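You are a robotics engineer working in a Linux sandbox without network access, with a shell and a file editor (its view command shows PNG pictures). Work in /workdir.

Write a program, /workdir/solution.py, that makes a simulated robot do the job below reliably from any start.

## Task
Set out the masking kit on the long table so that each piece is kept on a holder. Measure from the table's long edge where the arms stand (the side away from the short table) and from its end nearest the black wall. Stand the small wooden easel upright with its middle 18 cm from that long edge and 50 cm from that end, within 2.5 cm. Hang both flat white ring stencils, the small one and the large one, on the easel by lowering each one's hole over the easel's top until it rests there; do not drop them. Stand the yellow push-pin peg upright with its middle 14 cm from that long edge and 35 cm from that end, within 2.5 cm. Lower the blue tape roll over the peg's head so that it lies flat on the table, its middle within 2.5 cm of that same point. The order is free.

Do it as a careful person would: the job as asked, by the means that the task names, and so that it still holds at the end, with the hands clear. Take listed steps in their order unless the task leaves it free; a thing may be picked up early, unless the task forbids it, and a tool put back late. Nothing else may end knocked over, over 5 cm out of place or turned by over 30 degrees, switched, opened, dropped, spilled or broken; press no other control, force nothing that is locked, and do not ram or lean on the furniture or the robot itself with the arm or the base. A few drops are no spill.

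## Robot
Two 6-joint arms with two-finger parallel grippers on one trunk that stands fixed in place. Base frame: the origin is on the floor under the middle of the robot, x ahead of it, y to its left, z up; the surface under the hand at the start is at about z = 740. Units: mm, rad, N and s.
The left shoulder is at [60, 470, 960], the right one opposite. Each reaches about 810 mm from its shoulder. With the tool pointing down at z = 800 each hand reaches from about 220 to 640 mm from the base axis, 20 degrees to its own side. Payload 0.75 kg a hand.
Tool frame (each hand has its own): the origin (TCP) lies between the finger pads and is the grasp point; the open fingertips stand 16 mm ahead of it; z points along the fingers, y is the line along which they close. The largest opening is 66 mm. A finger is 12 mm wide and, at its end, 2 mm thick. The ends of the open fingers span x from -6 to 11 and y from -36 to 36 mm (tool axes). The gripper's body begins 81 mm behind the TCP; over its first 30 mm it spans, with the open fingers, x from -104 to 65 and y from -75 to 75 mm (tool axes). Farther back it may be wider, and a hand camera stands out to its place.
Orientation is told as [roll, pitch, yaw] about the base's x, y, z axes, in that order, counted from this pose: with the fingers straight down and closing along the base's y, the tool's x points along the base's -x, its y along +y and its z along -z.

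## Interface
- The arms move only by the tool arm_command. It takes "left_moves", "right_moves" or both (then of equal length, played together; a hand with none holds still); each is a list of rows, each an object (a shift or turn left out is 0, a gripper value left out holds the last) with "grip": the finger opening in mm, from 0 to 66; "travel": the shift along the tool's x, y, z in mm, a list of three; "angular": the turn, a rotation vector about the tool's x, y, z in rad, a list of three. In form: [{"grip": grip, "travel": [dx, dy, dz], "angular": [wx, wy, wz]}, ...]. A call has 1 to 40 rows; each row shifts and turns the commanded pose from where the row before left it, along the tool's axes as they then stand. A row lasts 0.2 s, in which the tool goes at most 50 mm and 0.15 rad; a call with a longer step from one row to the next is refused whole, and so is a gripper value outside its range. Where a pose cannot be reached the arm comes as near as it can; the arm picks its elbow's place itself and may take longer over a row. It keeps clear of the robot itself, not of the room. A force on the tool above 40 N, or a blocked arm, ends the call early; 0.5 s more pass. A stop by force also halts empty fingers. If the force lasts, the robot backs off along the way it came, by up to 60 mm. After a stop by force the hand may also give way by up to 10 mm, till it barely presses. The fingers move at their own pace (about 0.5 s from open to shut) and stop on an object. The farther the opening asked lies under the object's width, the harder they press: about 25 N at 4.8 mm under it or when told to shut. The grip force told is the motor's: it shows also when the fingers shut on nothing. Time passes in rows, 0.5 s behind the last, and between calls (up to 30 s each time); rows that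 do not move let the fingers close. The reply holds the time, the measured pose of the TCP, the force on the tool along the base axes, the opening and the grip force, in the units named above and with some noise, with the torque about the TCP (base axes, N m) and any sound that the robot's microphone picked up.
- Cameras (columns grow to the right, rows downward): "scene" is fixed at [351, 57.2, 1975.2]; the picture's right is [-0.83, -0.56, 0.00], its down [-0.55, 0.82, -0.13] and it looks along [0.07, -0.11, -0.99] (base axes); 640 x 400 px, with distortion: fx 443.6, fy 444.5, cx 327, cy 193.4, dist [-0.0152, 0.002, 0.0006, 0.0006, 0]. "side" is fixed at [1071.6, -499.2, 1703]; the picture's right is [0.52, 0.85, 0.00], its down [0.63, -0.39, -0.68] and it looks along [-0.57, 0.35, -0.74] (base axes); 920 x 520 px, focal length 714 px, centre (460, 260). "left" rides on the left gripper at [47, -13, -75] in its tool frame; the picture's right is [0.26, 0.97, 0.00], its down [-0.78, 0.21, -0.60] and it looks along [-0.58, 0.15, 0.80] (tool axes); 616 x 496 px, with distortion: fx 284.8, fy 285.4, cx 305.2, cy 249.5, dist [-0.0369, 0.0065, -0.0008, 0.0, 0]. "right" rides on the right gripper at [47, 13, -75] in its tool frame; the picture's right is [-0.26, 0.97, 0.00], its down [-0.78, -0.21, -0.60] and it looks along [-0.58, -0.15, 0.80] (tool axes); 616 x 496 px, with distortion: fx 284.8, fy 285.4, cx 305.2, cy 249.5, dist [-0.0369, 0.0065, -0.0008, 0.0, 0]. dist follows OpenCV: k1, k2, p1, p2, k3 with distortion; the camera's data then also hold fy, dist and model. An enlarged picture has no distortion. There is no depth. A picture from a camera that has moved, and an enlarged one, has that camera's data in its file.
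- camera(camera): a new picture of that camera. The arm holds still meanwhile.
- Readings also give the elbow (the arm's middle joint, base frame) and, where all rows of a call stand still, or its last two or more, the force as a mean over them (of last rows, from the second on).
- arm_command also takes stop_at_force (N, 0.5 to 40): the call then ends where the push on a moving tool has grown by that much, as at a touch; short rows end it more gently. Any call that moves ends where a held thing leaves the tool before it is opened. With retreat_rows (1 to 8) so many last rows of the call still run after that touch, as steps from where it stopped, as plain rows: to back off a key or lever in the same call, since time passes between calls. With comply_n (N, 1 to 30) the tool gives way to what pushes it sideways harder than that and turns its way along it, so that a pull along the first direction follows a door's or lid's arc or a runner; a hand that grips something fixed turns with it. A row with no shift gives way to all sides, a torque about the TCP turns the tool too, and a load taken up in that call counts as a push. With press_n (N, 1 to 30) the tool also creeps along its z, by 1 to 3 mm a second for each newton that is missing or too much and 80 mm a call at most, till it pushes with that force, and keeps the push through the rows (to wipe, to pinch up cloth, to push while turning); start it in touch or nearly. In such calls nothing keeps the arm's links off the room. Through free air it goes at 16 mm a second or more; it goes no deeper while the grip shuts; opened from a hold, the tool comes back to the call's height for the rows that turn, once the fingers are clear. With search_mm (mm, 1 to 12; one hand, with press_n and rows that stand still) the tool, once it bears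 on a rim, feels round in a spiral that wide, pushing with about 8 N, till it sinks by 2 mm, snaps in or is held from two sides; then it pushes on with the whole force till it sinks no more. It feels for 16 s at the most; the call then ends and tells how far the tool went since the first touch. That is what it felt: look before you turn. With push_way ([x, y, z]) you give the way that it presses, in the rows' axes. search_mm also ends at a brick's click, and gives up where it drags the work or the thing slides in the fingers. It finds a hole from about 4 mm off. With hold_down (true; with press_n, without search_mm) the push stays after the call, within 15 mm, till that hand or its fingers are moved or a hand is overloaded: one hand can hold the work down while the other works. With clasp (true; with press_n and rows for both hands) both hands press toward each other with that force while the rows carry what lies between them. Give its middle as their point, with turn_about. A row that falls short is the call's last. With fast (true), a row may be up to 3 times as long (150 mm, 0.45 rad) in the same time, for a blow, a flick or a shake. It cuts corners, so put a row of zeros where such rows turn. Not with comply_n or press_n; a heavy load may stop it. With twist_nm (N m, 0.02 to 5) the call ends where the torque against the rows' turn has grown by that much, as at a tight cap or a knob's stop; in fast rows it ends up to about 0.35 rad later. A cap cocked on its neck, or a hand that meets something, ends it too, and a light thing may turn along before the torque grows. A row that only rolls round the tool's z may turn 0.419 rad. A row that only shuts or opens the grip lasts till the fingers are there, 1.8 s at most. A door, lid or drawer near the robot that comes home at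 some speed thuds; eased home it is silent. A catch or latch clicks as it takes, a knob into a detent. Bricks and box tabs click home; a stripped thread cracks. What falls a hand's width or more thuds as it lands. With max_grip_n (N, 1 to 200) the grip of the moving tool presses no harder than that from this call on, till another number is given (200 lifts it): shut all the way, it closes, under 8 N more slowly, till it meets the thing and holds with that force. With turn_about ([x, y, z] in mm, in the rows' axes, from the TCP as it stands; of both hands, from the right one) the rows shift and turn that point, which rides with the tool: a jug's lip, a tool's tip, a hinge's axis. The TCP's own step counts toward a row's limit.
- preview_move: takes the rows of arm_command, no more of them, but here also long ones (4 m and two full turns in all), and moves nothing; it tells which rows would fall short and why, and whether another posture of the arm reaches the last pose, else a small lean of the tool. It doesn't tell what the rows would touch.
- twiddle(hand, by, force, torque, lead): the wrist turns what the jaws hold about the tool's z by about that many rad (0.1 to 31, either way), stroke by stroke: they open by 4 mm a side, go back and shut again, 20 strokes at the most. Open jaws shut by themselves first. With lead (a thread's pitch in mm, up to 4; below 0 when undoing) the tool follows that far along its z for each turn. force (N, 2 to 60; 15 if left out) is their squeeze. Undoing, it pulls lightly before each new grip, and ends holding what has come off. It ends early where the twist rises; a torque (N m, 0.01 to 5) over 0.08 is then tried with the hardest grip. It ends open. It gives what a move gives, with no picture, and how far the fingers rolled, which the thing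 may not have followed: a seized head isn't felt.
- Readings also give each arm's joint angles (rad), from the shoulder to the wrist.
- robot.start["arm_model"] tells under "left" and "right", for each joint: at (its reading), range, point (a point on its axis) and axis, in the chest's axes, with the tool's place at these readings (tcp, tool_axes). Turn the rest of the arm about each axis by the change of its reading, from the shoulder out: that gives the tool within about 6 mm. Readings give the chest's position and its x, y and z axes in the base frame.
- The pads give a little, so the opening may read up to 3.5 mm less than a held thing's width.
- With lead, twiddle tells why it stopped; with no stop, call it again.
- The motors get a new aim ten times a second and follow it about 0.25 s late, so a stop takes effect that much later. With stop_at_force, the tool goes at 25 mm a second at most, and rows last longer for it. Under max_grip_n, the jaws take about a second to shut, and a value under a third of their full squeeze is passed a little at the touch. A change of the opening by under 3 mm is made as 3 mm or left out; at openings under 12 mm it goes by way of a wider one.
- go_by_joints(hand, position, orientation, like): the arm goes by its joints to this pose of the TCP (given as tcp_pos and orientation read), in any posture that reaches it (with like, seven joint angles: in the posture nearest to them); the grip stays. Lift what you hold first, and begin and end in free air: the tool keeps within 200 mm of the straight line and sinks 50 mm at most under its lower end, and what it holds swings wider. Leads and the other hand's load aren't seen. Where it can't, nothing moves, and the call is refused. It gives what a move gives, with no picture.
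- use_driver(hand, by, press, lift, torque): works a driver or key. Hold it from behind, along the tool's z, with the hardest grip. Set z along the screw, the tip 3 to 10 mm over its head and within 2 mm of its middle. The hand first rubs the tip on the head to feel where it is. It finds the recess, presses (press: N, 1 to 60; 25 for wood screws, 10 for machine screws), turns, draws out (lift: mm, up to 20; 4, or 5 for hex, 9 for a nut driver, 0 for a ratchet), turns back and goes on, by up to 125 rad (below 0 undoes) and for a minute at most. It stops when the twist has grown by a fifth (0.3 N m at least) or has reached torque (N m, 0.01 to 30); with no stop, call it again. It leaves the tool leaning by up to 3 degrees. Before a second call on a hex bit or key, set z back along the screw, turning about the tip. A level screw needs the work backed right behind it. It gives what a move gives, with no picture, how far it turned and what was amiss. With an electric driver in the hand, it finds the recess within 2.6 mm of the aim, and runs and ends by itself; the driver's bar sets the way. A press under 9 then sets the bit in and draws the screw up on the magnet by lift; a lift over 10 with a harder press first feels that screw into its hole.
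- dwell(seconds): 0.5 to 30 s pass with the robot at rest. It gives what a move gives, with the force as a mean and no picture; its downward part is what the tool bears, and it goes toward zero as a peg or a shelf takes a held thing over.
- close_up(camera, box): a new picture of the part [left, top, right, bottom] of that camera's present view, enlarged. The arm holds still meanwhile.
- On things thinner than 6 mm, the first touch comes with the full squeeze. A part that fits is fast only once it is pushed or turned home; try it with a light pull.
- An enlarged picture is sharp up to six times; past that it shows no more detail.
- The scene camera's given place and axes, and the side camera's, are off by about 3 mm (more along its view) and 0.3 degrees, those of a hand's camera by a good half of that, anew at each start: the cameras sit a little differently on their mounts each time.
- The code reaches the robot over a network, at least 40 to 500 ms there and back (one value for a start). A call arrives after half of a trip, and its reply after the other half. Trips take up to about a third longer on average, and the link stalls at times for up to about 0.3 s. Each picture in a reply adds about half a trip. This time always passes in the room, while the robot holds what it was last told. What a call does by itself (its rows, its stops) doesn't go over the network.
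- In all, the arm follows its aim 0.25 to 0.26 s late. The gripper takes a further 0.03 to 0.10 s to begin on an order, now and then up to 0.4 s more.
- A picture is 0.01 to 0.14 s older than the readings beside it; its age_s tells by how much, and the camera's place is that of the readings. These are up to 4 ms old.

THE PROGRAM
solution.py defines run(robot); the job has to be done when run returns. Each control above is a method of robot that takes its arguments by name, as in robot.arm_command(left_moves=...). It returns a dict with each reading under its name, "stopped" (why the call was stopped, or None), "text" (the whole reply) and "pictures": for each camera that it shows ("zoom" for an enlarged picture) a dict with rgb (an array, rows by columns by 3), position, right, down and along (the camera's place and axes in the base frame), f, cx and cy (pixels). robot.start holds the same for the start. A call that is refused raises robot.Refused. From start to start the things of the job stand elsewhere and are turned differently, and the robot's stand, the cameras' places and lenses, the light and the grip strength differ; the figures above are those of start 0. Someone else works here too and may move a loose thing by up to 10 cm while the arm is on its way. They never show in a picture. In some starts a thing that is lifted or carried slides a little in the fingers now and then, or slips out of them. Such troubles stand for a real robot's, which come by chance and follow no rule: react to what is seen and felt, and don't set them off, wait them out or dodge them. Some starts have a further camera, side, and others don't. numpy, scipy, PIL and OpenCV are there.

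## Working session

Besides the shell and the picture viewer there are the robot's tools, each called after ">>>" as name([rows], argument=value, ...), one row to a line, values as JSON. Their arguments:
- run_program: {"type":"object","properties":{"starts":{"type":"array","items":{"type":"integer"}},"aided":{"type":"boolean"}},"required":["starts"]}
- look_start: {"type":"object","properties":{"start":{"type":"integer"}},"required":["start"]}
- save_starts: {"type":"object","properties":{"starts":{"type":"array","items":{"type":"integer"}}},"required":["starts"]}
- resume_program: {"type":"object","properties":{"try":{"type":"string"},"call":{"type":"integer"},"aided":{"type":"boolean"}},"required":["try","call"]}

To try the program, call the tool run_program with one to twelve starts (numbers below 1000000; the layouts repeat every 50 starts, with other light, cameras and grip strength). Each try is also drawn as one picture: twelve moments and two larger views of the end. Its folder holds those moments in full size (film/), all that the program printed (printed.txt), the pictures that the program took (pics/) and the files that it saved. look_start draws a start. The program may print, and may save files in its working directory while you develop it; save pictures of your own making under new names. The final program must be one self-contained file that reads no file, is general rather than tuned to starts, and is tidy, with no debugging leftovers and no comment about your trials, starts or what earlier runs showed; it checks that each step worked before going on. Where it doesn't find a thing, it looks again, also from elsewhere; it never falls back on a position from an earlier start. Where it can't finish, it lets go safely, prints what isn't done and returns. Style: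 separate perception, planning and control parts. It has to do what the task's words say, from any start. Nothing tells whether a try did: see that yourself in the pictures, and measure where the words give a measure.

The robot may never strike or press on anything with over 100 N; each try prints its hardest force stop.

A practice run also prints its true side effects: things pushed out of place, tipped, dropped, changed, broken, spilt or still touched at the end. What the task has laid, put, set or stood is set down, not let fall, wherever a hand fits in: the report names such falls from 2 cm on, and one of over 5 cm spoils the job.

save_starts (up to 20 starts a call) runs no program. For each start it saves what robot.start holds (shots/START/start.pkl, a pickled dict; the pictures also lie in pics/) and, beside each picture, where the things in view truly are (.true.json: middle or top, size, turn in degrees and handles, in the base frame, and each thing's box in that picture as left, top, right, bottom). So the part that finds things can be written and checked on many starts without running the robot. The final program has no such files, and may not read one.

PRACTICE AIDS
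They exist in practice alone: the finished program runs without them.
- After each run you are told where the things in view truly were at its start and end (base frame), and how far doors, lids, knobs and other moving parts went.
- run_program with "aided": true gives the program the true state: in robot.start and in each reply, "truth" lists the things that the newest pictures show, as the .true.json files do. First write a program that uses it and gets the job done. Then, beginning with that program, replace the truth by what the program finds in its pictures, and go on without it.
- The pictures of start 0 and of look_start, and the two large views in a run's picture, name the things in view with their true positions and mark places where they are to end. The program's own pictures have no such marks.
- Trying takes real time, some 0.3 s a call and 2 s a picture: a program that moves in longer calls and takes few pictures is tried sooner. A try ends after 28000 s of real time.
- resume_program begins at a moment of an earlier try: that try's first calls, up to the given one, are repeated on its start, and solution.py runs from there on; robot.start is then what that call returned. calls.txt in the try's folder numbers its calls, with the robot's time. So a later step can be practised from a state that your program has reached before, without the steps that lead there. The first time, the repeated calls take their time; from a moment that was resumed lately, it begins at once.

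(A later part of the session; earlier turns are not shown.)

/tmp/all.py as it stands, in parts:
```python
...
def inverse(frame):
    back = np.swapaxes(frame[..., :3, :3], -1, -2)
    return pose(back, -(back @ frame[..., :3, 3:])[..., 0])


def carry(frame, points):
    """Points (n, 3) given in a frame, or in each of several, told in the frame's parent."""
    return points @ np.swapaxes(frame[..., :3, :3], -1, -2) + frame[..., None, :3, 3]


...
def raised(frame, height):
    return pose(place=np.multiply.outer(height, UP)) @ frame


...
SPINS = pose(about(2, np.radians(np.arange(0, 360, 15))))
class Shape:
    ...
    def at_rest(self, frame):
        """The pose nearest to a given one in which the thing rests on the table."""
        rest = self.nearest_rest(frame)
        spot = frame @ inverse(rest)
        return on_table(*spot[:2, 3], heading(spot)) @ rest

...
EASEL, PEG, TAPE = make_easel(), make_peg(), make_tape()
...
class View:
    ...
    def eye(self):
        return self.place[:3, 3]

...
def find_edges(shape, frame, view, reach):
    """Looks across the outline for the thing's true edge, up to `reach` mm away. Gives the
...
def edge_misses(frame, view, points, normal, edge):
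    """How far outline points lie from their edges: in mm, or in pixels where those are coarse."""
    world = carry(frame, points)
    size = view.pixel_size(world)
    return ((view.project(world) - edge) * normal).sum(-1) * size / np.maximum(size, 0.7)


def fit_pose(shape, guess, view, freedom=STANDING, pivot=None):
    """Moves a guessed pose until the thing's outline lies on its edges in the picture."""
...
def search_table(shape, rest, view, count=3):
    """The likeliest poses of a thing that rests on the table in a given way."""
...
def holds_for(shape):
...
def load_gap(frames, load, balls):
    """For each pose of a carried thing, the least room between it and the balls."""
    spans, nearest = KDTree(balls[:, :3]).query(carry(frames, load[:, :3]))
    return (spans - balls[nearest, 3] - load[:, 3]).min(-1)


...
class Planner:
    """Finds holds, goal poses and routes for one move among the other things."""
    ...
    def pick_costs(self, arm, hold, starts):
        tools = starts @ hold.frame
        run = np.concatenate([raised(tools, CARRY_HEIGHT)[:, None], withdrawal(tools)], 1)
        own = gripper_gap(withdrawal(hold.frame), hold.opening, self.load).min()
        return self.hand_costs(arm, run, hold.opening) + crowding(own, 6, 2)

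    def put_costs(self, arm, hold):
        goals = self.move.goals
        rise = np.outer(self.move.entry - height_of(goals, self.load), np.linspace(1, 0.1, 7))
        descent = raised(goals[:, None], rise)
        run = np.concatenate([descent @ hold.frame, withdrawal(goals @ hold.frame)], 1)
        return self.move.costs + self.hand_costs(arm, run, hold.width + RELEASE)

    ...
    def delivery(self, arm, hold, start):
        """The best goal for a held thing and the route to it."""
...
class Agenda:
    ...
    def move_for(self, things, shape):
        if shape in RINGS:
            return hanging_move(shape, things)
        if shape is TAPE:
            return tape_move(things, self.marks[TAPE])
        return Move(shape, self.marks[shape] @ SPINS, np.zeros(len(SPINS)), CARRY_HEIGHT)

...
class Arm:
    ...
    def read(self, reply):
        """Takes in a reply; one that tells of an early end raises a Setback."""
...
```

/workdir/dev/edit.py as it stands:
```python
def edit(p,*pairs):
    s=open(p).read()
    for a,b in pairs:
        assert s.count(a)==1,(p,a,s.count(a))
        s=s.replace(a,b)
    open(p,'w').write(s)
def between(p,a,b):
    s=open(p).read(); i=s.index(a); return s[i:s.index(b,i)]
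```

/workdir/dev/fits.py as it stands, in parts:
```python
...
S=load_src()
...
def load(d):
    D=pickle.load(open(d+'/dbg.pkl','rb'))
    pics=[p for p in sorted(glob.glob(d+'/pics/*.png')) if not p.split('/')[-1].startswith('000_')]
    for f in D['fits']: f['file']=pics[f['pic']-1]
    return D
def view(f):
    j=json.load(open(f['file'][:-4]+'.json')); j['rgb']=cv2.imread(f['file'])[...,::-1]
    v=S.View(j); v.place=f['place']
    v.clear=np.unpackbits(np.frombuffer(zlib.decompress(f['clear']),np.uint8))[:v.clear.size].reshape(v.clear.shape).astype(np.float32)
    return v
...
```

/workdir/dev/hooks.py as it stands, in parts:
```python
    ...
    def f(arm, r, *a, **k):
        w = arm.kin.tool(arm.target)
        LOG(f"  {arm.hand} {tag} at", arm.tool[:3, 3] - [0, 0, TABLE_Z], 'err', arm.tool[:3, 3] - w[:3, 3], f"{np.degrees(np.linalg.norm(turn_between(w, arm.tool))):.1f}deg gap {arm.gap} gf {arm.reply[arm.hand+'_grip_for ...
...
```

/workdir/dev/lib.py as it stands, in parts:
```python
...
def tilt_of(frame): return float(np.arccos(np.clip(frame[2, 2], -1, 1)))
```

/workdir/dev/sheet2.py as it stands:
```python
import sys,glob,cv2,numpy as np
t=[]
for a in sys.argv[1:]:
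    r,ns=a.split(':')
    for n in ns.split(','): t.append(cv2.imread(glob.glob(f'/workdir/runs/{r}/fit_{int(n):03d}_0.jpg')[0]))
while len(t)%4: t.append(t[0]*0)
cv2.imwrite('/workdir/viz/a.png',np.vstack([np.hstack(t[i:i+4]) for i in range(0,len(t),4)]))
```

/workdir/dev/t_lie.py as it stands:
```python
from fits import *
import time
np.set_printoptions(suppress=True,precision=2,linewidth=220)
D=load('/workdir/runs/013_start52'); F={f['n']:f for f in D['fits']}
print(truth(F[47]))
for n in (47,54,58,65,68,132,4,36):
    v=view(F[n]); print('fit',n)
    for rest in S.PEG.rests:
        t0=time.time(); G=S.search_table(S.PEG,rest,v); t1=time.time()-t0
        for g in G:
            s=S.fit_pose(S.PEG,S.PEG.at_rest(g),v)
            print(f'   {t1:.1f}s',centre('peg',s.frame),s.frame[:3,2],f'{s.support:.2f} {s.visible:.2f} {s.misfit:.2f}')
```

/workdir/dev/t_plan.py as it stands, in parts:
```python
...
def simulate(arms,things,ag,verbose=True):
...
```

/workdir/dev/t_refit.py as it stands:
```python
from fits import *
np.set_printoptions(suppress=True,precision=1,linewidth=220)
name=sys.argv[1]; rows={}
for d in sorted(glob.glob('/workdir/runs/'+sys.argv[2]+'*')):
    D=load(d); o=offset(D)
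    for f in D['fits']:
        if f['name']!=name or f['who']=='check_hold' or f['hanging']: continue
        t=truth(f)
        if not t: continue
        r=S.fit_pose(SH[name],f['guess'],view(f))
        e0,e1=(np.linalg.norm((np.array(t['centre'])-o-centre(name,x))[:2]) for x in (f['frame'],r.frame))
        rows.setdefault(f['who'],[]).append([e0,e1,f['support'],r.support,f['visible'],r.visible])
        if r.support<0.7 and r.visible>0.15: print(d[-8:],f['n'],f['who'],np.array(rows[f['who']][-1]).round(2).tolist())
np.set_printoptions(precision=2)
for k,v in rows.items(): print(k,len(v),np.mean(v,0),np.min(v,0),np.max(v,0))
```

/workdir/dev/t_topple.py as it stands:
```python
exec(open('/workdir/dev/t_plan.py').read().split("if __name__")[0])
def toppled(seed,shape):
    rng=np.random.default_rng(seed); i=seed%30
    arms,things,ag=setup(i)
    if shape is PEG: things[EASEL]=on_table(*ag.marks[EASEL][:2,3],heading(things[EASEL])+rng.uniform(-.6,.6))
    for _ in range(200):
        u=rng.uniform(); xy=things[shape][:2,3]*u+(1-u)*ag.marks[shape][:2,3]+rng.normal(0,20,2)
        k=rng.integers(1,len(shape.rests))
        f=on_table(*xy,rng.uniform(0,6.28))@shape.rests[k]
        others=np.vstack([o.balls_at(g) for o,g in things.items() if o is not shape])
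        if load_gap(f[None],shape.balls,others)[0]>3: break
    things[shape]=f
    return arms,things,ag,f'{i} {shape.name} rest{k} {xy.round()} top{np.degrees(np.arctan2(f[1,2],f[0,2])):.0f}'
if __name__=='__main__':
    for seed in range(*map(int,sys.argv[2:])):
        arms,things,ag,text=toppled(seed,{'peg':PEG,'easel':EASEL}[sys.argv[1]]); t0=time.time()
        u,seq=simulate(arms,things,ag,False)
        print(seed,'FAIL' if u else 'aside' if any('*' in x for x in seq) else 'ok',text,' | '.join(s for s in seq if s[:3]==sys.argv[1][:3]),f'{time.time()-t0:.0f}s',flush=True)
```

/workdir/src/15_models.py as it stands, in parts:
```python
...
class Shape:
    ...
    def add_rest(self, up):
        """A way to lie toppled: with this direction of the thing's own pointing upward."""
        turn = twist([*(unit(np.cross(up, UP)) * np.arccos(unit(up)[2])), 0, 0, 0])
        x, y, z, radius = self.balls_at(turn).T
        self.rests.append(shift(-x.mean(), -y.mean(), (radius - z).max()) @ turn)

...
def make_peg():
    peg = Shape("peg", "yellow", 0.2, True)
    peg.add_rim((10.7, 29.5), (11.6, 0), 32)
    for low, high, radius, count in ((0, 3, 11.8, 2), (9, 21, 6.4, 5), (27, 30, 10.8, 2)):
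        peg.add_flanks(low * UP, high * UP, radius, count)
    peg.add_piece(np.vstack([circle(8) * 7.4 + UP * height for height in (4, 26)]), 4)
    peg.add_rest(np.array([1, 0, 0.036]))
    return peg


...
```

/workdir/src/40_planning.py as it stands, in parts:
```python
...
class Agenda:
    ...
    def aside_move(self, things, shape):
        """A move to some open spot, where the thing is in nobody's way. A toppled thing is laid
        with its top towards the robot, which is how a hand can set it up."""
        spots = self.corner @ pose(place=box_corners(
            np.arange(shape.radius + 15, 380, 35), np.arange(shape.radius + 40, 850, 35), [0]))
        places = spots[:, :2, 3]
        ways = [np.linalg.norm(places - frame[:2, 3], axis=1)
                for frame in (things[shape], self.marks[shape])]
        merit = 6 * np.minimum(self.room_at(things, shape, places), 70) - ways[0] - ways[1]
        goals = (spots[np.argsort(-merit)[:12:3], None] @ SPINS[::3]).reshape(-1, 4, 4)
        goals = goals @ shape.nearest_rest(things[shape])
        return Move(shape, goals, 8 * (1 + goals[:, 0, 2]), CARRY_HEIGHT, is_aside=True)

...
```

```bash
cd /workdir; cat > /tmp/t9.py <<'E'
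exec(open('/workdir/dev/t_topple.py').read().split("if __name__=='__main__':\n    for seed in range(*map(int,sys.argv[2")[0])
for seed in (9,21,24):
    arms,things,ag,text=toppled(seed,PEG)
    simulate(arms,things,ag,False)
    print({s.name:f[:2,3].round() for s,f in things.items()},ag.marks[PEG][:2,3],things[PEG][:3,2])
    pl=Planner(arms,things,ag.move_for(things,PEG)); print(load_gap(pl.move.goals,pl.load,pl.others).min())
    for hold in holds_for(PEG):
        for arm in arms:
            starts=things[PEG]@SPINS
            p=pl.pick_costs(arm,hold,starts); q=pl.put_costs(arm,hold)
            if np.isfinite(p.min()): print(round(hold.cost,1),round(180-np.degrees(tilt_of(hold.frame))),arm.hand,p.min().round(1),q.min().round(1), pl.delivery(arm,hold,raised(starts[p.argmin()],25)) is not None)
E
python /tmp/t9.py
```

```text
{'easel': array([405., -10.]), 'small ring': array([405., -10.]), 'large ring': array([405., -10.]), 'peg': array([ 266., -109.]), 'tape roll': array([ 355., -285.])} [ 365. -160.] [-1.  0.  0.]
69.26879088967063
3 90 right 0.0 inf False
3 130 right 4.2 inf False
3 130 right 1.1 inf False
{'easel': array([455., -10.]), 'small ring': array([455., -10.]), 'large ring': array([455., -10.]), 'peg': array([316., -74.]), 'tape roll': array([ 405., -285.])} [ 415. -160.] [-1.  0.  0.]
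69.26879088967063
3 90 right 0.0 inf False
3 90 right 0.0 inf False
3 90 left 0.0 inf False
3 90 right 0.0 inf False
3 90 left 0.0 inf False
3 90 right 0.0 inf False
{'easel': array([455.,  40.]), 'small ring': array([455.,  40.]), 'large ring': array([455.,  40.]), 'peg': array([316., -59.]), 'tape roll': array([ 405., -235.])} [ 415. -110.] [-1.  0.  0.]
69.26879088967063
3 90 right 0.0 inf False
3 90 right 0.0 inf False
3 90 left 0.0 inf False
3 90 right 0.0 inf False
3 90 left 0.0 inf False
3 90 right 0.0 inf False
```

```bash
cd /workdir; python - <<'E'
exec(open('dev/edit.py').read())
edit('src/40_planning.py',("np.arange(shape.radius + 15, 380, 35), np.arange(shape.radius + 40, 850, 35)","np.arange(130, 350, 35), np.arange(120, 850, 35)"))
E
export OMP_NUM_THREADS=1; timeout 550 python dev/t_topple.py peg 0 50 > /tmp/p.txt 2>&1 & timeout 550 python dev/t_topple.py easel 0 50 > /tmp/e.txt 2>&1; wait; grep -h FAIL /tmp/p.txt /tmp/e.txt; wc -l /tmp/p.txt /tmp/e.txt; dev/build.sh dev/topple.py
```

```text
4 FAIL 4 peg rest1 [522. -45.] top39  4s
16 FAIL 16 peg rest1 [470. -76.] top44  6s
19 FAIL 19 peg rest1 [ 633. -154.] top-68  4s
32 FAIL 2 peg rest1 [458.  -8.] top67 peg*:r22/42 c2.6+8.8 b1.1 | peg*:r22/42 c0.8+8.8 b1.1 7s
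33 FAIL 3 peg rest1 [ 427. -201.] top32  4s
34 FAIL 4 peg rest1 [592. -12.] top-6  4s
41 FAIL 11 peg rest1 [ 635. -151.] top126  4s
48 FAIL 18 peg rest1 [494.  16.] top55  8s
9 FAIL 9 easel rest3 [551.  87.] top-69  4s
10 FAIL 10 easel rest2 [563. -12.] top-29  4s
21 FAIL 21 easel rest2 [ 564. -111.] top13  4s
28 FAIL 28 easel rest3 [617.  75.] top52  4s
35 FAIL 5 easel rest1 [537.  17.] top-55  3s
42 FAIL 12 easel rest1 [546.  49.] top-56  6s
44 FAIL 14 easel rest1 [462.  32.] top-32  4s
  50 /tmp/p.txt
  50 /tmp/e.txt
 100 total
1694 solution.py
```

>>> run_program(starts=[53,55,58,60,62,67], aided=true)

```text
start 53: the program ran to its end; ended at 455 s after 361 calls; force stops 0; side effects: easel tipped; easel was dropped, not set down; picture: runs/014_start53/film.png
truly, at the start (base frame, mm): mini easel middle [529.0, -36.0, 810.0], turned -158.0 degrees; long table far end top [655.0, 5.0, 740.0], turned -90.0 degrees; circle stencil middle [310.0, 111.0, 742.0], turned 180.0 degrees; circle stencil middle [315.0, 260.0, 742.0], turned 180.0 degrees; canvas riser middle [416.0, -272.0, 755.0], turned 0.0 degrees; masking tape roll middle [510.0, -366.0, 752.0], turned -122.0 degrees
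truly, at the end (base frame, mm): mini easel middle [598.0, -30.0, 761.0], turned -72.0 degrees; long table far end top [655.0, 5.0, 740.0], turned -90.0 degrees; circle stencil middle [518.0, 214.0, 742.0], turned -140.0 degrees; circle stencil middle [410.0, 289.0, 742.0], turned 176.0 degrees; canvas riser middle [418.0, -111.0, 755.0], turned -1.0 degrees; masking tape roll middle [416.0, -114.0, 752.0], turned -65.0 degrees
Setback: toppled on purpose.
Not done: easel, large ring, small ring

start 55: the program ran to its end; ended at 339 s after 278 calls; force stops 0; side effects: none; picture: runs/014_start55/film.png
truly, at the start (base frame, mm): mini easel middle [554.0, -98.0, 810.0], turned 159.0 degrees; long table far end top [705.0, 5.0, 740.0], turned -90.0 degrees; circle stencil middle [360.0, 111.0, 742.0], turned 180.0 degrees; circle stencil middle [365.0, 260.0, 742.0], turned 180.0 degrees; canvas riser middle [709.0, -305.0, 755.0], turned -173.0 degrees; masking tape roll middle [513.0, -279.0, 752.0], turned 14.0 degrees
truly, at the end (base frame, mm): mini easel middle [508.0, 38.0, 810.0], turned 90.0 degrees; long table far end top [705.0, 5.0, 740.0], turned -90.0 degrees; circle stencil middle [513.0, 39.0, 818.0], turned -151.0 degrees; circle stencil middle [509.0, 39.0, 775.0], turned -15.0 degrees; canvas riser middle [466.0, -106.0, 755.0], turned -172.0 degrees; masking tape roll middle [467.0, -112.0, 752.0], turned 16.0 degrees
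Setback: toppled on purpose.
Setback: the small ring is no longer where it was.
Done.

start 58: the program ran to its end; ended at 310 s after 255 calls; force stops 0; side effects: none; picture: runs/014_start58/film.png
truly, at the start (base frame, mm): mini easel middle [610.0, 97.0, 810.0], turned -51.0 degrees; long table far end top [605.0, 55.0, 740.0], turned -90.0 degrees; circle stencil middle [260.0, 161.0, 742.0], turned 180.0 degrees; circle stencil middle [265.0, 310.0, 742.0], turned 180.0 degrees; canvas riser middle [531.0, -138.0, 755.0], turned -167.0 degrees; masking tape roll middle [322.0, -198.0, 752.0], turned 68.0 degrees
truly, at the end (base frame, mm): mini easel middle [409.0, 101.0, 810.0], turned -59.0 degrees; long table far end top [605.0, 55.0, 740.0], turned -90.0 degrees; circle stencil middle [402.0, 97.0, 819.0], turned 84.0 degrees; circle stencil middle [408.0, 100.0, 775.0], turned -122.0 degrees; canvas riser middle [366.0, -59.0, 755.0], turned -152.0 degrees; masking tape roll middle [369.0, -64.0, 752.0], turned 45.0 degrees
Setback: toppled on purpose.
Done.

start 60: the program ran to its end; ended at 424 s after 333 calls; force stops 0; side effects: none; picture: runs/014_start60/film.png
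truly, at the start (base frame, mm): mini easel middle [585.0, 2.0, 810.0], turned -64.0 degrees; long table far end top [605.0, 5.0, 740.0], turned -90.0 degrees; circle stencil middle [260.0, 111.0, 742.0], turned 180.0 degrees; circle stencil middle [265.0, 260.0, 742.0], turned 180.0 degrees; canvas riser middle [419.0, -273.0, 755.0], turned 70.0 degrees; masking tape roll middle [337.0, -268.0, 752.0], turned 75.0 degrees
truly, at the end (base frame, mm): mini easel middle [410.0, 37.0, 810.0], turned 29.0 degrees; long table far end top [605.0, 5.0, 740.0], turned -90.0 degrees; circle stencil middle [412.0, 32.0, 818.0], turned 89.0 degrees; circle stencil middle [410.0, 36.0, 775.0], turned -121.0 degrees; canvas riser middle [368.0, -109.0, 755.0], turned 69.0 degrees; masking tape roll middle [365.0, -104.0, 752.0], turned 114.0 degrees
Setback: toppled on purpose.
Done.

start 62: the program ran to its end; ended at 493 s after 292 calls; force stops 0; side effects: riser tipped; picture: runs/014_start62/film.png
truly, at the start (base frame, mm): mini easel middle [599.0, 32.0, 810.0], turned -126.0 degrees; long table far end top [655.0, 5.0, 740.0], turned -90.0 degrees; circle stencil middle [310.0, 111.0, 742.0], turned 180.0 degrees; circle stencil middle [315.0, 260.0, 742.0], turned 180.0 degrees; canvas riser middle [521.0, -195.0, 755.0], turned -43.0 degrees; masking tape roll middle [359.0, -323.0, 752.0], turned -21.0 degrees
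truly, at the end (base frame, mm): mini easel middle [454.0, 42.0, 810.0], turned 0.0 degrees; long table far end top [655.0, 5.0, 740.0], turned -90.0 degrees; circle stencil middle [454.0, 38.0, 817.0], turned 178.0 degrees; circle stencil middle [452.0, 41.0, 775.0], turned 102.0 degrees; canvas riser middle [416.0, -112.0, 755.0], turned 143.0 degrees; masking tape roll middle [413.0, -109.0, 752.0], turned 38.0 degrees
Setback: toppled on purpose.
Setback: toppled on purpose.
Done.

start 67: the program ran to its end; ended at 359 s after 275 calls; force stops 0; side effects: none; picture: runs/014_start67/film.png
truly, at the start (base frame, mm): mini easel middle [573.0, -33.0, 810.0], turned 174.0 degrees; long table far end top [655.0, 5.0, 740.0], turned -90.0 degrees; circle stencil middle [310.0, 111.0, 742.0], turned 180.0 degrees; circle stencil middle [315.0, 260.0, 742.0], turned 180.0 degrees; canvas riser middle [637.0, -201.0, 755.0], turned 114.0 degrees; masking tape roll middle [431.0, -347.0, 752.0], turned -151.0 degrees
truly, at the end (base frame, mm): mini easel middle [458.0, 34.0, 810.0], turned 92.0 degrees; long table far end top [655.0, 5.0, 740.0], turned -90.0 degrees; circle stencil middle [463.0, 34.0, 818.0], turned -151.0 degrees; circle stencil middle [459.0, 35.0, 775.0], turned -120.0 degrees; canvas riser middle [415.0, -111.0, 755.0], turned 137.0 degrees; masking tape roll middle [412.0, -106.0, 752.0], turned -93.0 degrees
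Setback: toppled on purpose.
Setback: the peg is no longer where it was.
Done.
```

```bash
cd /workdir; for d in runs/014_*; do echo == $d; grep "INJECT\|SETBACK\|PLAN\|END" $d/log.txt | cut -c1-130; grep -A3 " INJECT" $d/log.txt | grep truth | sed 's/circle.*canv/canv/;s/maskin.*//'; done; grep -A75 "INJECT peg" runs/014_start62/log.txt | grep -v "picture\|watch" | sed 's/mini e.*canvas/canvas/' | grep -i "peg\|canvas\|right" | cut -c1-190
```

```text
== runs/014_start53
[  37.6] PLAN easel  ('left', 6.6, 0.2, 'lean 50', '[534.6 -36.4   0.1] yaw -158 tilt 0.2')
[  81.2] INJECT easel
[  82.3] SETBACK toppled on purpose
[  89.6] PLAN easel  None
[  89.6] PLAN peg  ('right', 22, 0.0, 'lean 0', '[ 421.7 -271.7    0.1] yaw 0 tilt 0.1')
[ 130.6] NO INJECTION
[ 151.8] PLAN easel  None
[ 151.8] PLAN tape roll  ('right', 13.0, 0.0, 'lean 0', '[ 515.3 -366.7   -0. ] yaw 180 tilt 0.1')
[ 213.4] PLAN easel  None
[ 213.4] PLAN easel aside None
[ 213.4] PLAN small ring aside ('left', 20.0, 0.0, 'lean 0', '[317.1 112.1  -0.2] yaw 45 tilt 0.1')
[ 271.0] PLAN easel  None
[ 271.0] PLAN easel aside None
[ 271.0] PLAN small ring aside ('left', 20.0, 0.0, 'lean 0', '[523.  215.1  -0.1] yaw 90 tilt 0.1')
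[ 323.9] PLAN easel  None
[ 323.9] PLAN easel aside None
[ 323.9] PLAN large ring aside ('left', 20.0, 0.0, 'lean 0', '[322.4 260.7  -0.4] yaw 0 tilt 0.2')
[ 381.5] PLAN easel  None
[ 381.5] PLAN easel aside None
[ 381.5] PLAN large ring aside ('left', 20.0, 0.0, 'lean 0', '[418.8 289.5  -0.4] yaw -0 tilt 0.2')
[ 435.7] PLAN easel  None
[ 435.7] PLAN easel aside None
[ 435.7] END real 1719 cpu 140
[  81.2]     truth mini e[598, -30, 761] y-72.0 t100 canvas[416, -272, 755] y0.0 t0 
== runs/014_start55
[  34.4] PLAN easel  ('right', 6.6, 0.2, 'lean 50', '[556.6 -92.7  -0.2] yaw 159 tilt 0.1')
[  74.5] INJECT easel
[  75.5] SETBACK toppled on purpose
[  82.5] PLAN easel  ('left', 6.6, 1.0, 'lean 65', '[566.9  35.7  60.8] yaw -174 tilt 113.8')
[ 139.5] PLAN peg  ('right', 22, 0.9, 'lean 35', '[ 708.7 -299.5   -0.1] yaw 180 tilt 0.1')
[ 159.2] NO INJECTION
[ 180.0] PLAN tape roll  ('right', 13.0, 0.0, 'lean 0', '[ 514.3 -272.8   -0.8] yaw -90 tilt 0.3')
[ 218.0] PLAN large ring  ('left', 20.0, 2.0, 'lean 30', '[369.  263.   -0.9] yaw -15 tilt 0.5')
[ 273.6] PLAN small ring  ('left', 20.0, 0.0, 'lean 0', '[363.6 115.3  -0.5] yaw 90 tilt 0.3')
[ 286.4] SETBACK the small ring is no longer where it was
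[ 293.8] PLAN small ring  ('left', 20.0, 0.0, 'lean 0', '[401.  179.3  -0.7] yaw 90 tilt 0.4')
[ 338.2] END real 957 cpu 53
[  74.5]     truth mini e[558, 96, 774] y-174.0 t114 canvas[709, -305, 755] y-173.0 t0 
[ 159.2]     truth mini e[508, 38, 810] y90.0 t0 canvas[708, -305, 780] y-173.0 t0 
== runs/014_start58
[  35.1] PLAN easel  ('left', 6.6, 0.2, 'lean 50', '[616.3  93.9   0. ] yaw -51 tilt 0.2')
[  75.5] INJECT easel
[  76.5] SETBACK toppled on purpose
[  83.1] PLAN easel  ('left', 6.6, 0.5, 'lean 35', '[594.8 147.4  -0.1] yaw -65 tilt 0.3')
[ 124.3] PLAN peg  ('right', 22, 0.3, 'lean 20', '[ 538.5 -140.4   -0. ] yaw -0 tilt 0.0')
[ 142.6] NO INJECTION
[ 161.3] PLAN tape roll  ('right', 13.0, 0.0, 'lean 0', '[ 330.  -200.8   -0.5] yaw -30 tilt 0.2')
[ 200.5] PLAN large ring  ('left', 20.0, 0.0, 'lean 0', '[272.5 305.6  -0.6] yaw 15 tilt 0.4')
[ 259.8] PLAN small ring  ('left', 20.0, 0.0, 'lean 0', '[267.7 157.4  -0.4] yaw -60 tilt 0.3')
[ 308.2] END real 823 cpu 43
[  75.5]     truth mini e[550, 118, 826] y-57.0 t30 canvas[531, -138, 755] y-167.0 t0 
[ 142.6]     truth mini e[408, 94, 810] y-61.0 t0 canvas[533, -137, 783] y-167.0 t0 
== runs/014_start60
[  37.9] PLAN easel  ('right', 6.6, 0.2, 'lean 50', '[581.3   6.9   0.2] yaw -64 tilt 0.2')
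[  71.7] INJECT easel
[  72.8] SETBACK toppled on purpose
[  80.6] PLAN easel  None
[  80.6] PLAN peg  ('right', 22, 0.0, 'lean 0', '[ 415.1 -268.6   -0. ] yaw -0 tilt 0.1')
[ 119.4] NO INJECTION
[ 139.4] PLAN easel  None
[ 139.4] PLAN tape roll  ('right', 13.0, 0.0, 'lean 0', '[ 333.1 -263.5   -0.2] yaw 75 tilt 0.1')
[ 199.5] PLAN easel  None
[ 199.5] PLAN easel aside ('right', 6.6, 3.8, 'lean 100', '[556.6  -2.7  30.1] yaw -79 tilt 99.0')
[ 256.7] PLAN easel  ('right', 6.6, 2.0, 'lean 65', '[546.  -34.1  30.2] yaw -90 tilt 99.0')
[ 312.6] PLAN large ring  ('left', 20.0, 0.0, 'lean 0', '[261.  265.4   0.1] yaw 15 tilt 0.1')
[ 367.7] PLAN small ring  ('left', 20.0, 0.0, 'lean 0', '[256.  116.4   0.2] yaw -90 tilt 0.1')
[ 421.6] END real 1219 cpu 84
[  71.7]     truth mini e[561, -13, 805] y-79.0 t50 canvas[419, -273, 755] y70.0 t0 
== runs/014_start62
[  48.0] PLAN easel  ('left', 6.6, 0.2, 'lean 50', '[605.5  24.5   0.1] yaw -126 tilt 0.2')
[  95.8] INJECT easel
[  97.6] SETBACK toppled on purpose
[ 106.4] PLAN easel  ('right', 6.6, 1.2, 'lean 50', '[564.4 -10.4  30.1] yaw -143 tilt 99.0')
[ 188.4] PLAN peg  ('right', 22, 0.3, 'lean 20', '[ 527.9 -202.5   -0. ] yaw -30 tilt 0.1')
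[ 223.4] INJECT peg
[ 224.9] SETBACK toppled on purpose
[ 232.7] PLAN peg  ('right', 22.5, 3, 'lean 48', '[ 509.1 -188.1   11.2] yaw -45 tilt 87.9')
[ 293.9] PLAN tape roll  ('right', 13.0, 0.0, 'lean 0', '[ 365.9 -330.8   -0.5] yaw 45 tilt 0.1')
[ 352.6] PLAN large ring  ('left', 20.0, 2.0, 'lean 30', '[321.9 251.9  -0.5] yaw -150 tilt 0.3')
[ 420.7] PLAN small ring  ('left', 20.0, 0.0, 'lean 0', '[317.1 103.2  -0.2] yaw 150 tilt 0.2')
[ 488.7] END real 1129 cpu 51
[  95.8]     truth mini e[534, -68, 761] y145.0 t100 canvas[521, -195, 755] y-43.0 t0 
[ 223.4]     truth mini e[453, 40, 810] y0.0 t0 canvas[492, -171, 751] y-135.0 t90 
== runs/014_start67
[  36.8] PLAN easel  ('right', 6.6, 1.0, 'lean 65', '[573.7 -26.8   0.1] yaw 174 tilt 0.3')
[  80.2] INJECT easel
[  81.3] SETBACK toppled on purpose
[  88.9] PLAN easel  ('left', 6.6, 1.0, 'lean 65', '[523.   89.6  60.9] yaw -159 tilt 113.9')
[ 157.8] PLAN peg  ('right', 22, 0.9, 'lean 35', '[ 637.2 -194.5    0. ] yaw 0 tilt 0.0')
[ 167.1] SETBACK the peg is no longer where it was
[ 174.4] PLAN peg  ('right', 22, 0.9, 'lean 35', '[ 651.7 -275.1   -0. ] yaw 165 tilt 0.1')
[ 194.8] NO INJECTION
[ 219.7] PLAN tape roll  ('right', 13.0, 0.0, 'lean 0', '[ 431.5 -339.4   -0.6] yaw 45 tilt 0.2')
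[ 261.2] PLAN large ring  ('left', 20.0, 2.0, 'lean 30', '[317.  266.6  -0.4] yaw 90 tilt 0.2')
[ 309.0] PLAN small ring  ('left', 20.0, 0.0, 'lean 0', '[311.7 117.9  -0.4] yaw 90 tilt 0.2')
[ 357.7] END real 938 cpu 57
[  80.2]     truth mini e[499, 143, 774] y-159.0 t114 canvas[637, -201, 755] y114.0 t0 
[ 194.8]     truth mini e[457, 39, 810] y89.0 t0 canvas[653, -282, 782] y119.0 t0 
[ 223.4] INJECT peg
[ 223.4]     truth canvas[492, -171, 751] y-135.0 t90 maskin[359, -323, 752] y-21.0 t0
[ 224.9]   right set_grip at [ 510.2 -186.    24.7] err [ 0.8 -0.2 -1.3] 0.5deg gap 43.5 gf 0.0 F [-23.0, -7.9, 4.9] bend 0.76
[ 230.1]   right withdraw at [ 551.7 -208.1  257.2] err [ 0.3 -1.4  1.6] 0.6deg gap 43.5 gf 0.0 F [15.2, 4.9, -2.3] bend 0.65
[ 232.7]   fit#67 peg sup 0.00 vis 0.80 mis 1.60 [ 527.9 -202.5    0. ] yaw -0 tilt 0.0 d [0. 0. 0.] rot [0. 0. 0.] confirm
[ 232.7]   fit#68 peg sup 0.17 vis 0.80 mis 1.42 [ 499.4 -172.8    0. ] yaw -0 tilt 0.0 d [ 1.4 -0.8  0. ] rot [-0.  0. -0.] confirm
[ 232.7]   fit#69 peg sup 0.23 vis 0.80 mis 1.33 [ 505.1 -175.3    0. ] yaw 0 tilt 0.0 d [-4.9  8.7  0. ] rot [-0.  0.  0.] confirm
[ 232.7]   fit#70 peg sup 0.88 vis 1.00 mis 0.50 [ 509.1 -188.1   11.2] yaw -45 tilt 87.9 d [-4.4 -2.5 -0.1] rot [-5.3  0.1 -0. ] confirm
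[ 232.7]   fit#71 peg sup 0.86 vis 1.00 mis 0.68 [ 488.7 -167.4   11.1] yaw 135 tilt 88.0 d [-1.8 -1.1 -0.1] rot [-5.3 -0.1 -0. ] confirm
[ 232.7]   fit#72 peg sup 0.32 vis 1.00 mis 1.25 [ 503.6 -154.3   11.3] yaw 63 tilt 87.9 d [ 0.4 -0.4  0. ] rot [-7.3  0.  -0. ] confirm
      peg: [ 509.1 -188.1   11.2] yaw -45 tilt 87.9 
[ 232.7] PLAN peg  ('right', 22.5, 3, 'lean 48', '[ 509.1 -188.1   11.2] yaw -45 tilt 87.9')
[ 246.8]   right hover at [ 466.  -118.   194.4] err [-0.1  1.2 -5.3] 0.3deg gap 65.5 gf 0.0 F [0.3, 0.4, 4.5] bend 1.04
[ 246.8]   fit#78 peg sup 0.77 vis 0.94 mis 0.88 [ 508.1 -187.5   10.9] yaw -47 tilt 87.9 d [-1.   0.6 -0.4] rot [-2.2  0.   0. ] check_place
[ 251.6]   fit#79 peg sup 0.80 vis 0.80 mis 0.72 [ 507.  -185.4   10.9] yaw -48 tilt 87.9 d [-2.1  2.8 -0.4] rot [-3.3  0.1 -0. ] check_place
[ 255.0]   right follow at [ 471.9 -151.6   32.6] err [-3.4 -2.1 -8.8] 1.1deg gap 49.5 gf 0.0 F [-10.2, -12.1, 5.9] bend 0.99
[ 256.5]   right settle at [ 475.9 -148.7   40.2] err [ 0.5  0.8 -1.2] 0.2deg gap 49.5 gf 0.1 F [3.8, 7.8, -7.6] bend 0.99
[ 256.5]   fit#80 peg sup 0.85 vis 0.80 mis 0.72 [ 506.7 -184.7   11.1] yaw -49 tilt 87.9 d [-0.3  0.7 -0.2] rot [-0.8  0.  -0. ] check_place
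[ 259.3]   right follow at [ 486.7 -159.7   22.3] err [0.7 1.  0.1] 0.4deg gap 49.5 gf 0.0 F [-6.3, -7.4, 6.1] bend 0.98
[ 259.3]   right settle at [ 486.7 -159.7   22.3] err [0.7 1.  0.1] 0.4deg gap 49.5 gf 0.0 F [-6.3, -7.4, 6.1] bend 0.98
[ 259.3]   fit#81 peg sup 0.85 vis 0.80 mis 0.63 [ 506.6 -184.    11. ] yaw -49 tilt 87.9 d [-0.1  0.7 -0.3] rot [-0.   0.1 -0. ] check_place
[ 259.3]     truth canvas[493, -171, 751] y-139.0 t91 maskin[359, -323, 752] y-21.0 t0
[ 261.7]   right set_grip at [ 486.9 -160.    20.8] err [ 0.9  0.6 -1.4] 0.4deg gap 21.0 gf 32.7 F [-1.3, 1.0, 3.6] bend 0.98
[ 261.7]     truth canvas[493, -172, 773] y-139.0 t92 maskin[359, -323, 752] y-21.0 t0
[ 263.7]   right follow at [ 486.1 -160.8   41.9] err [-0.8 -0.8 -3.9] 0.4deg gap 21.0 gf 33.0 F [12.7, 16.6, -9.8] bend 1.00
[ 263.7]   fit#82 peg sup 0.79 vis 0.28 mis 0.79 [ 507.1 -183.7   33.5] yaw -49 tilt 87.5 d [1.4 1.1 0.2] rot [0. 0. 0.] check_hold
[ 263.7]   fit#83 peg sup 1.00 vis 0.24 mis 0.19 [ 507.3 -184.8   31.7] yaw -48 tilt 83.9 d [ 1.7  0.  -1.7] rot [ 1.2  3.7 -0. ] slide
[ 263.7]     truth canvas[492, -172, 773] y-139.0 t92 maskin[359, -323, 752] y-21.0 t0
[ 263.7]     truth canvas[457, -147, 777] y162.0 t127 maskin[359, -323, 752] y-21.0 t0
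[ 269.1]   right follow at [ 457.9 -142.6   57.7] err [-1.3 -2.2 -2.6] 0.4deg gap 21.0 gf 33.1 F [15.0, 15.4, -5.8] bend 1.13
[ 269.1]     truth canvas[457, -147, 777] y161.0 t127 maskin[359, -323, 752] y-21.0 t0
[ 269.1]   fit#88 peg sup 1.00 vis 0.24 mis 0.31 [ 470.7 -157.7   29.2] yaw -54 tilt 47.9 d [-0.1  0.3 -0.3] rot [ 0. -0.  0.] check_hold
[ 269.1]     truth canvas[457, -147, 778] y161.0 t127 maskin[359, -323, 752] y-21.0 t0
[ 269.1]     truth canvas[415, -116, 772] y143.0 t174 maskin[359, -323, 752] y-21.0 t0
```

```bash
cd /workdir; python dev/sheet2.py 014_start62:70,71,78,80,81,83,4; grep "peg sup" runs/014_start62/log.txt | grep confirm | cut -c1-100
```

```text
[  48.0]   fit#4 peg sup 1.00 vis 0.80 mis 0.20 [ 527.9 -202.5   -0. ] yaw 0 tilt 0.1 d [-2.1  1.5 -
[ 106.4]   fit#17 peg sup 1.00 vis 0.80 mis 0.19 [ 527.9 -202.5   -0. ] yaw -0 tilt 0.1 d [ 0.  -0.1
[ 188.4]   fit#54 peg sup 1.00 vis 0.80 mis 0.19 [ 527.9 -202.5   -0. ] yaw -0 tilt 0.1 d [-0.  0. -
[ 232.7]   fit#67 peg sup 0.00 vis 0.80 mis 1.60 [ 527.9 -202.5    0. ] yaw -0 tilt 0.0 d [0. 0. 0.]
[ 232.7]   fit#68 peg sup 0.17 vis 0.80 mis 1.42 [ 499.4 -172.8    0. ] yaw -0 tilt 0.0 d [ 1.4 -0.8
[ 232.7]   fit#69 peg sup 0.23 vis 0.80 mis 1.33 [ 505.1 -175.3    0. ] yaw 0 tilt 0.0 d [-4.9  8.7 
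[ 232.7]   fit#70 peg sup 0.88 vis 1.00 mis 0.50 [ 509.1 -188.1   11.2] yaw -45 tilt 87.9 d [-4.4 -2
[ 232.7]   fit#71 peg sup 0.86 vis 1.00 mis 0.68 [ 488.7 -167.4   11.1] yaw 135 tilt 88.0 d [-1.8 -1
[ 232.7]   fit#72 peg sup 0.32 vis 1.00 mis 1.25 [ 503.6 -154.3   11.3] yaw 63 tilt 87.9 d [ 0.4 -0.
[ 293.9]   fit#100 peg sup 1.00 vis 0.80 mis 0.58 [ 422.4 -119.1   -0. ] yaw -60 tilt 0.0 d [-1.6 -2
[ 352.6]   fit#126 peg sup 1.00 vis 0.80 mis 0.61 [ 422.  -119.2   -0. ] yaw -60 tilt 0.1 d [-0.4 -0
[ 420.7]   fit#152 peg sup 1.00 vis 0.80 mis 0.62 [ 422.  -119.2   -0. ] yaw -60 tilt 0.1 d [-0. -0.
[ 488.7]   fit#178 peg sup 1.00 vis 0.80 mis 0.62 [ 422.  -119.1   -0. ] yaw -60 tilt 0.1 d [ 0.  0.
```

View /workdir/viz/a.png

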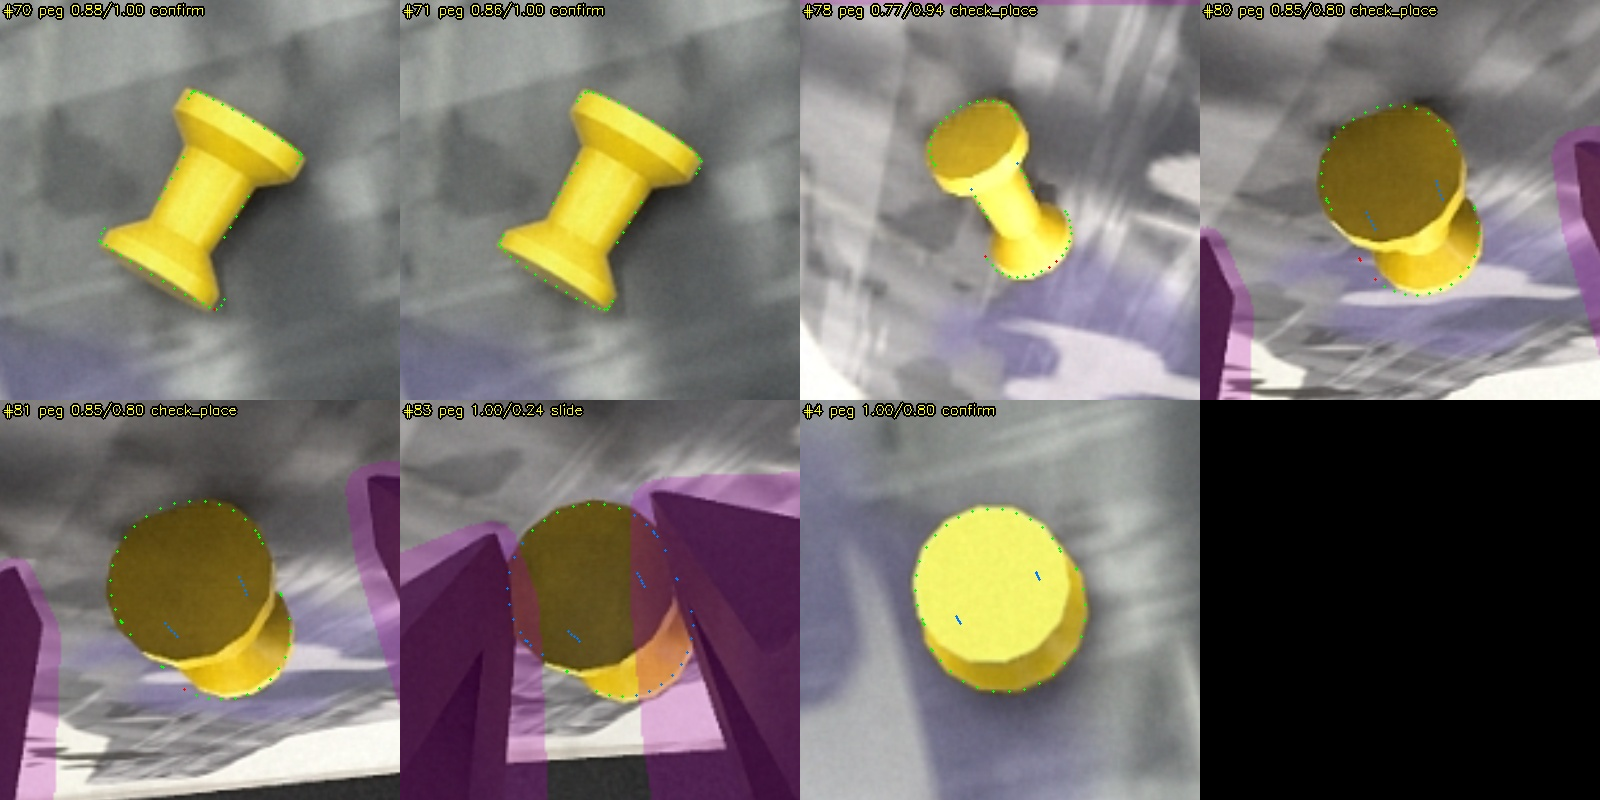

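```bash
cd /workdir/dev; cat > t_lie2.py <<'E'
from fits import *
np.set_printoptions(suppress=True,precision=1,linewidth=250)
for run,n in (('014_start62',71),('013_start52',47)):
    D=load('/workdir/runs/'+run); F={f['n']:f for f in D['fits']}; v=view(F[n])
    for g in S.search_table(S.PEG,S.PEG.rests[1],v)[:2]:
        s=S.fit_pose(S.PEG,S.PEG.at_rest(g),v)
        *parts,found,vis=S.find_edges(S.PEG,s.frame,v,2); m=np.where(found,S.edge_misses(s.frame,v,*parts),np.nan)
        print(run,np.round(s.frame[:3,2],2).tolist(),round(s.support,2),round(s.misfit,2),'eye',S.carry(S.inverse(s.frame),v.eye[None])[0])
        z=parts[0][:,2]
        print('   foot',m[:32][z[:32]<5],'\n   head',m[:32][z[:32]>5],'\n   flanks',m[32:])
E
python t_lie2.py
```

```text
014_start62 [0.7, -0.71, 0.03] 0.86 0.68 eye [1246.5 -158.1  183.4]
   foot [0.7 0.8 0.7 0.6 0.4 0.3 0.3 0.4 1.  0.7 0.2 0.  0.1 0.6 0.6 0.7] 
   head [0.6 0.5 0.6 1.1 1.7 1.9 2.1 2.  2.  2.  1.7 1.4 1.1 0.9 0.9 0.9] 
   flanks [ 0.2  0.2  1.   1.  -0.4 -0.2  0.   0.3  0.5 -0.5 -0.3 -0.   0.2  0.5  0.4  0.5  0.3  0.6]
014_start62 [-0.7, 0.71, 0.04] 0.88 0.49 eye [1255.3  157.8  -64.4]
   foot [ 2.5  nan  0.4 -0.1  0.   0.2  0.4  0.5  0.4  0.7  0.5  0.4 -0.1 -0.2  0.7  2.1] 
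   head [ 0.2  0.3  0.3  0.2  0.1 -0.   0.   0.2  0.3  0.2  0.2  0.2  0.2  0.3  0.3  0.3] 
   flanks [ 1.9  2.1  1.6  1.8  0.5  0.1 -0.2 -0.4 -0.6  0.3  0.1 -0.1 -0.2 -0.5 -0.5 -0.1 -1.1 -0.7]
013_start52 [-0.93, 0.36, 0.04] 0.84 0.48 eye [1277.3  -24.5   61.4]
   foot [ 0.  -0.4 -0.3 -0.5 -0.5  0.   nan  nan  1.8  nan  0.8  0.1 -0.1 -0.2 -0.2 -0.1] 
   head [-0.  -0.  -0.2 -0.3 -0.2  0.1 -0.2 -0.2  0.1 -0.  -0.1 -0.1 -0.2 -0.2 -0.   0.1] 
   flanks [ 2.1  2.2  1.8  1.9  0.6  0.5  0.3  0.2 -0.1  0.6  0.4  0.2 -0.  -0.1 -0.8 -0.6 -1.  -0.8]
013_start52 [0.93, -0.37, 0.04] 1.0 0.33 eye [1277.4   22.    61.9]
   foot [ 0.   0.1  0.  -0.  -0.1 -0.1  0.1  0.4  0.6  0.7 -0.1 -0.4 -0.4 -0.2 -0.  -0.2] 
   head [ 0.9  0.3  0.  -0.1 -0.3 -0.2 -0.2  0.1 -0.4 -0.4  0.1 -0.4 -0.3  0.   0.7  0.9] 
   flanks [ 0.3  0.3  0.7  0.7 -0.1  0.1  0.4  0.6  0.8  0.   0.1  0.3  0.5  0.6  0.7  0.8  0.4  0.7]
```

```bash
cd /workdir; python - <<'E'
exec(open('dev/edit.py').read())
edit('src/15_models.py',("((0, 3, 11.8, 2), (9, 21, 6.4, 5), (27, 30, 10.8, 2))","((0, 3.5, 11.6, 6), (9, 21, 6.3, 5), (27, 30, 10.6, 6))"),
("peg.add_rest(np.array([1, 0, 0.036]))","peg.add_rest(np.array([1, 0, 0]))"))
E
cd dev; python t_lie2.py | grep start; python t_lie.py | grep -v "\[.0\. .0\.  1\.\]"; python t_refit.py peg 01[12] | tail -30;  python t_refit.py peg 013_start7 | tail -4
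```

```text
014_start62 [0.71, -0.71, -0.0] 1.0 0.45 eye [1252.7 -153.7  138.9]
014_start62 [-0.72, 0.69, 0.0] 0.86 0.77 eye [1252.6  149.9 -113.8]
013_start52 [0.93, -0.36, -0.0] 0.98 0.43 eye [1278.6   23.5   12.2]
013_start52 [-0.93, 0.36, -0.0] 0.8 0.85 eye [1278.6  -23.5   12. ]
{'name': 'canvas riser', 'centre': [542.0, -5.0, 751.0], 'size': [24.0, 24.0, 30.0], 'yaw': -111.0, 'tilt': 90, 'foot_top_z': [735.0, 767.0]}
fit 47
   0.1s [539.69  -4.64 751.38] [ 0.93 -0.36 -0.  ] 0.98 1.00 0.43
   0.1s [539.27  -4.44 751.44] [-0.93  0.36 -0.  ] 0.80 1.00 0.85
   0.1s [530.03  -7.32 751.4 ] [-0.62 -0.78  0.  ] 0.27 1.00 1.28
fit 54
   0.1s [541.48  -5.79 751.06] [ 0.92 -0.39  0.  ] 1.00 0.82 0.53
   0.1s [540.64  -5.57 751.33] [-0.89  0.46 -0.  ] 0.82 0.83 0.77
   0.1s [555.25 -22.38 751.4 ] [ 0.43 -0.9   0.  ] 0.41 0.44 1.29
fit 58
   0.2s [540.5   -4.72 751.14] [ 0.94 -0.34 -0.  ] 1.00 0.85 0.44
   0.2s [539.49  -4.1  751.3 ] [-0.95  0.3  -0.  ] 1.00 0.83 0.34
   0.2s [560.35  -3.67 751.38] [ 0.94  0.33 -0.  ] 0.60 0.53 0.89
fit 65
   0.1s [539.84  -4.66 751.31] [ 0.93 -0.37 -0.  ] 1.00 0.50 0.49
   0.1s [538.86  -4.58 751.38] [-0.89  0.45  0.  ] 0.71 0.47 0.69
   0.1s [544.84   6.21 751.43] [ 0.09 -1.   -0.  ] 0.45 0.61 1.07
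fit 68
   0.0s [545.52   6.28 755.  ] [0. 0. 1.] 0.38 0.56 1.14
   0.0s [541.72 -24.91 755.  ] [0. 0. 1.] 0.21 0.85 1.32
   0.1s [539.92  -4.48 751.17] [ 0.96 -0.28 -0.  ] 0.79 0.85 0.71
   0.1s [539.51  -3.4  751.28] [-0.96  0.28  0.  ] 0.87 0.83 0.69
   0.1s [553.     3.83 751.41] [-0.58 -0.81 -0.  ] 0.44 0.52 1.15
fit 132
   0.1s [541.14  -2.63 749.88] [ 0.94 -0.35 -0.  ] 1.00 1.00 0.52
   0.1s [539.66  -2.43 750.79] [-0.96  0.26 -0.  ] 0.77 1.00 0.73
   0.1s [538.67  -4.94 751.46] [-0.56  0.83 -0.  ] 0.32 1.00 1.30
fit 4
   0.1s [529.34   5.72 751.4 ] [-0.46  0.89 -0.  ] 0.15 1.00 1.47
   0.1s [520.93   7.04 751.4 ] [ 0.59  0.81 -0.  ] 0.21 1.00 1.43
   0.1s [526.87  12.57 751.4 ] [-0.75 -0.67  0.  ] 0.15 1.00 1.48
fit 36
   0.1s [522.68  12.3  751.41] [ 0.77  0.64 -0.  ] 0.33 1.00 1.36
   0.1s [531.    12.25 751.52] [-0.29 -0.96  0.  ] 0.26 1.00 1.33
   0.1s [523.73  16.44 751.37] [-0.39  0.92 -0.  ] 0.24 1.00 1.41
_start21 36 check_place [59.86, 59.86, 0.0, 0.0, 0.8, 0.85]
_start21 40 confirm [90.31, 90.31, 0.0, 0.0, 0.8, 0.85]
_start22 58 watch [2.8, 2.77, 0.7, 0.66, 0.8, 0.85]
_start22 67 watch [2.82, 2.8, 0.7, 0.7, 0.8, 0.85]
_start72 59 watch [2.38, 2.45, 0.6, 0.64, 0.8, 0.85]
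_start72 68 watch [2.45, 2.57, 0.6, 0.64, 0.8, 0.85]
_start72 73 watch [2.26, 2.36, 0.57, 0.7, 0.8, 0.85]
_start74 36 check_place [91.06, 91.06, 0.0, 0.0, 0.8, 0.85]
_start74 40 confirm [97.37, 97.37, 0.0, 0.0, 0.8, 0.85]
confirm 153 [2.19 2.18 0.99 0.98 0.8  0.85] [0.07 0.09 0.   0.   0.8  0.85] [97.37 97.37  1.    1.    0.8   0.85]
watch 295 [2.6  2.71 0.9  0.91 0.66 0.73] [0.19 0.25 0.   0.   0.   0.  ] [7.62 7.76 1.   1.   0.8  0.85]
check_place 124 [2.41 2.4  0.95 0.94 0.71 0.76] [0.07 0.02 0.   0.   0.   0.  ] [91.06 91.06  1.    1.    0.94  0.98]
slide 8 [1.8  1.75 0.75 0.82 0.52 0.54] [1.04 0.93 0.7  0.78 0.5  0.53] [2.78 2.81 0.77 0.83 0.54 0.56]
confirm 18 [6.74 6.75 0.89 0.89 0.8  0.85] [0.48 0.47 0.   0.   0.8  0.85] [57.28 57.28  1.    1.    0.8   0.85]
watch 30 [1.54 1.59 0.93 0.94 0.73 0.77] [0.63 0.65 0.   0.   0.   0.  ] [2.52 2.5  1.   1.   0.8  0.85]
check_place 17 [4.33 4.38 0.79 0.79 0.7  0.75] [0.23 0.2  0.   0.   0.   0.  ] [55.94 55.94  1.    1.    0.94  0.97]
slide 2 [1.38 1.25 0.81 0.83 0.58 0.59] [0.69 0.66 0.79 0.82 0.58 0.59] [2.07 1.85 0.83 0.85 0.58 0.59]
```

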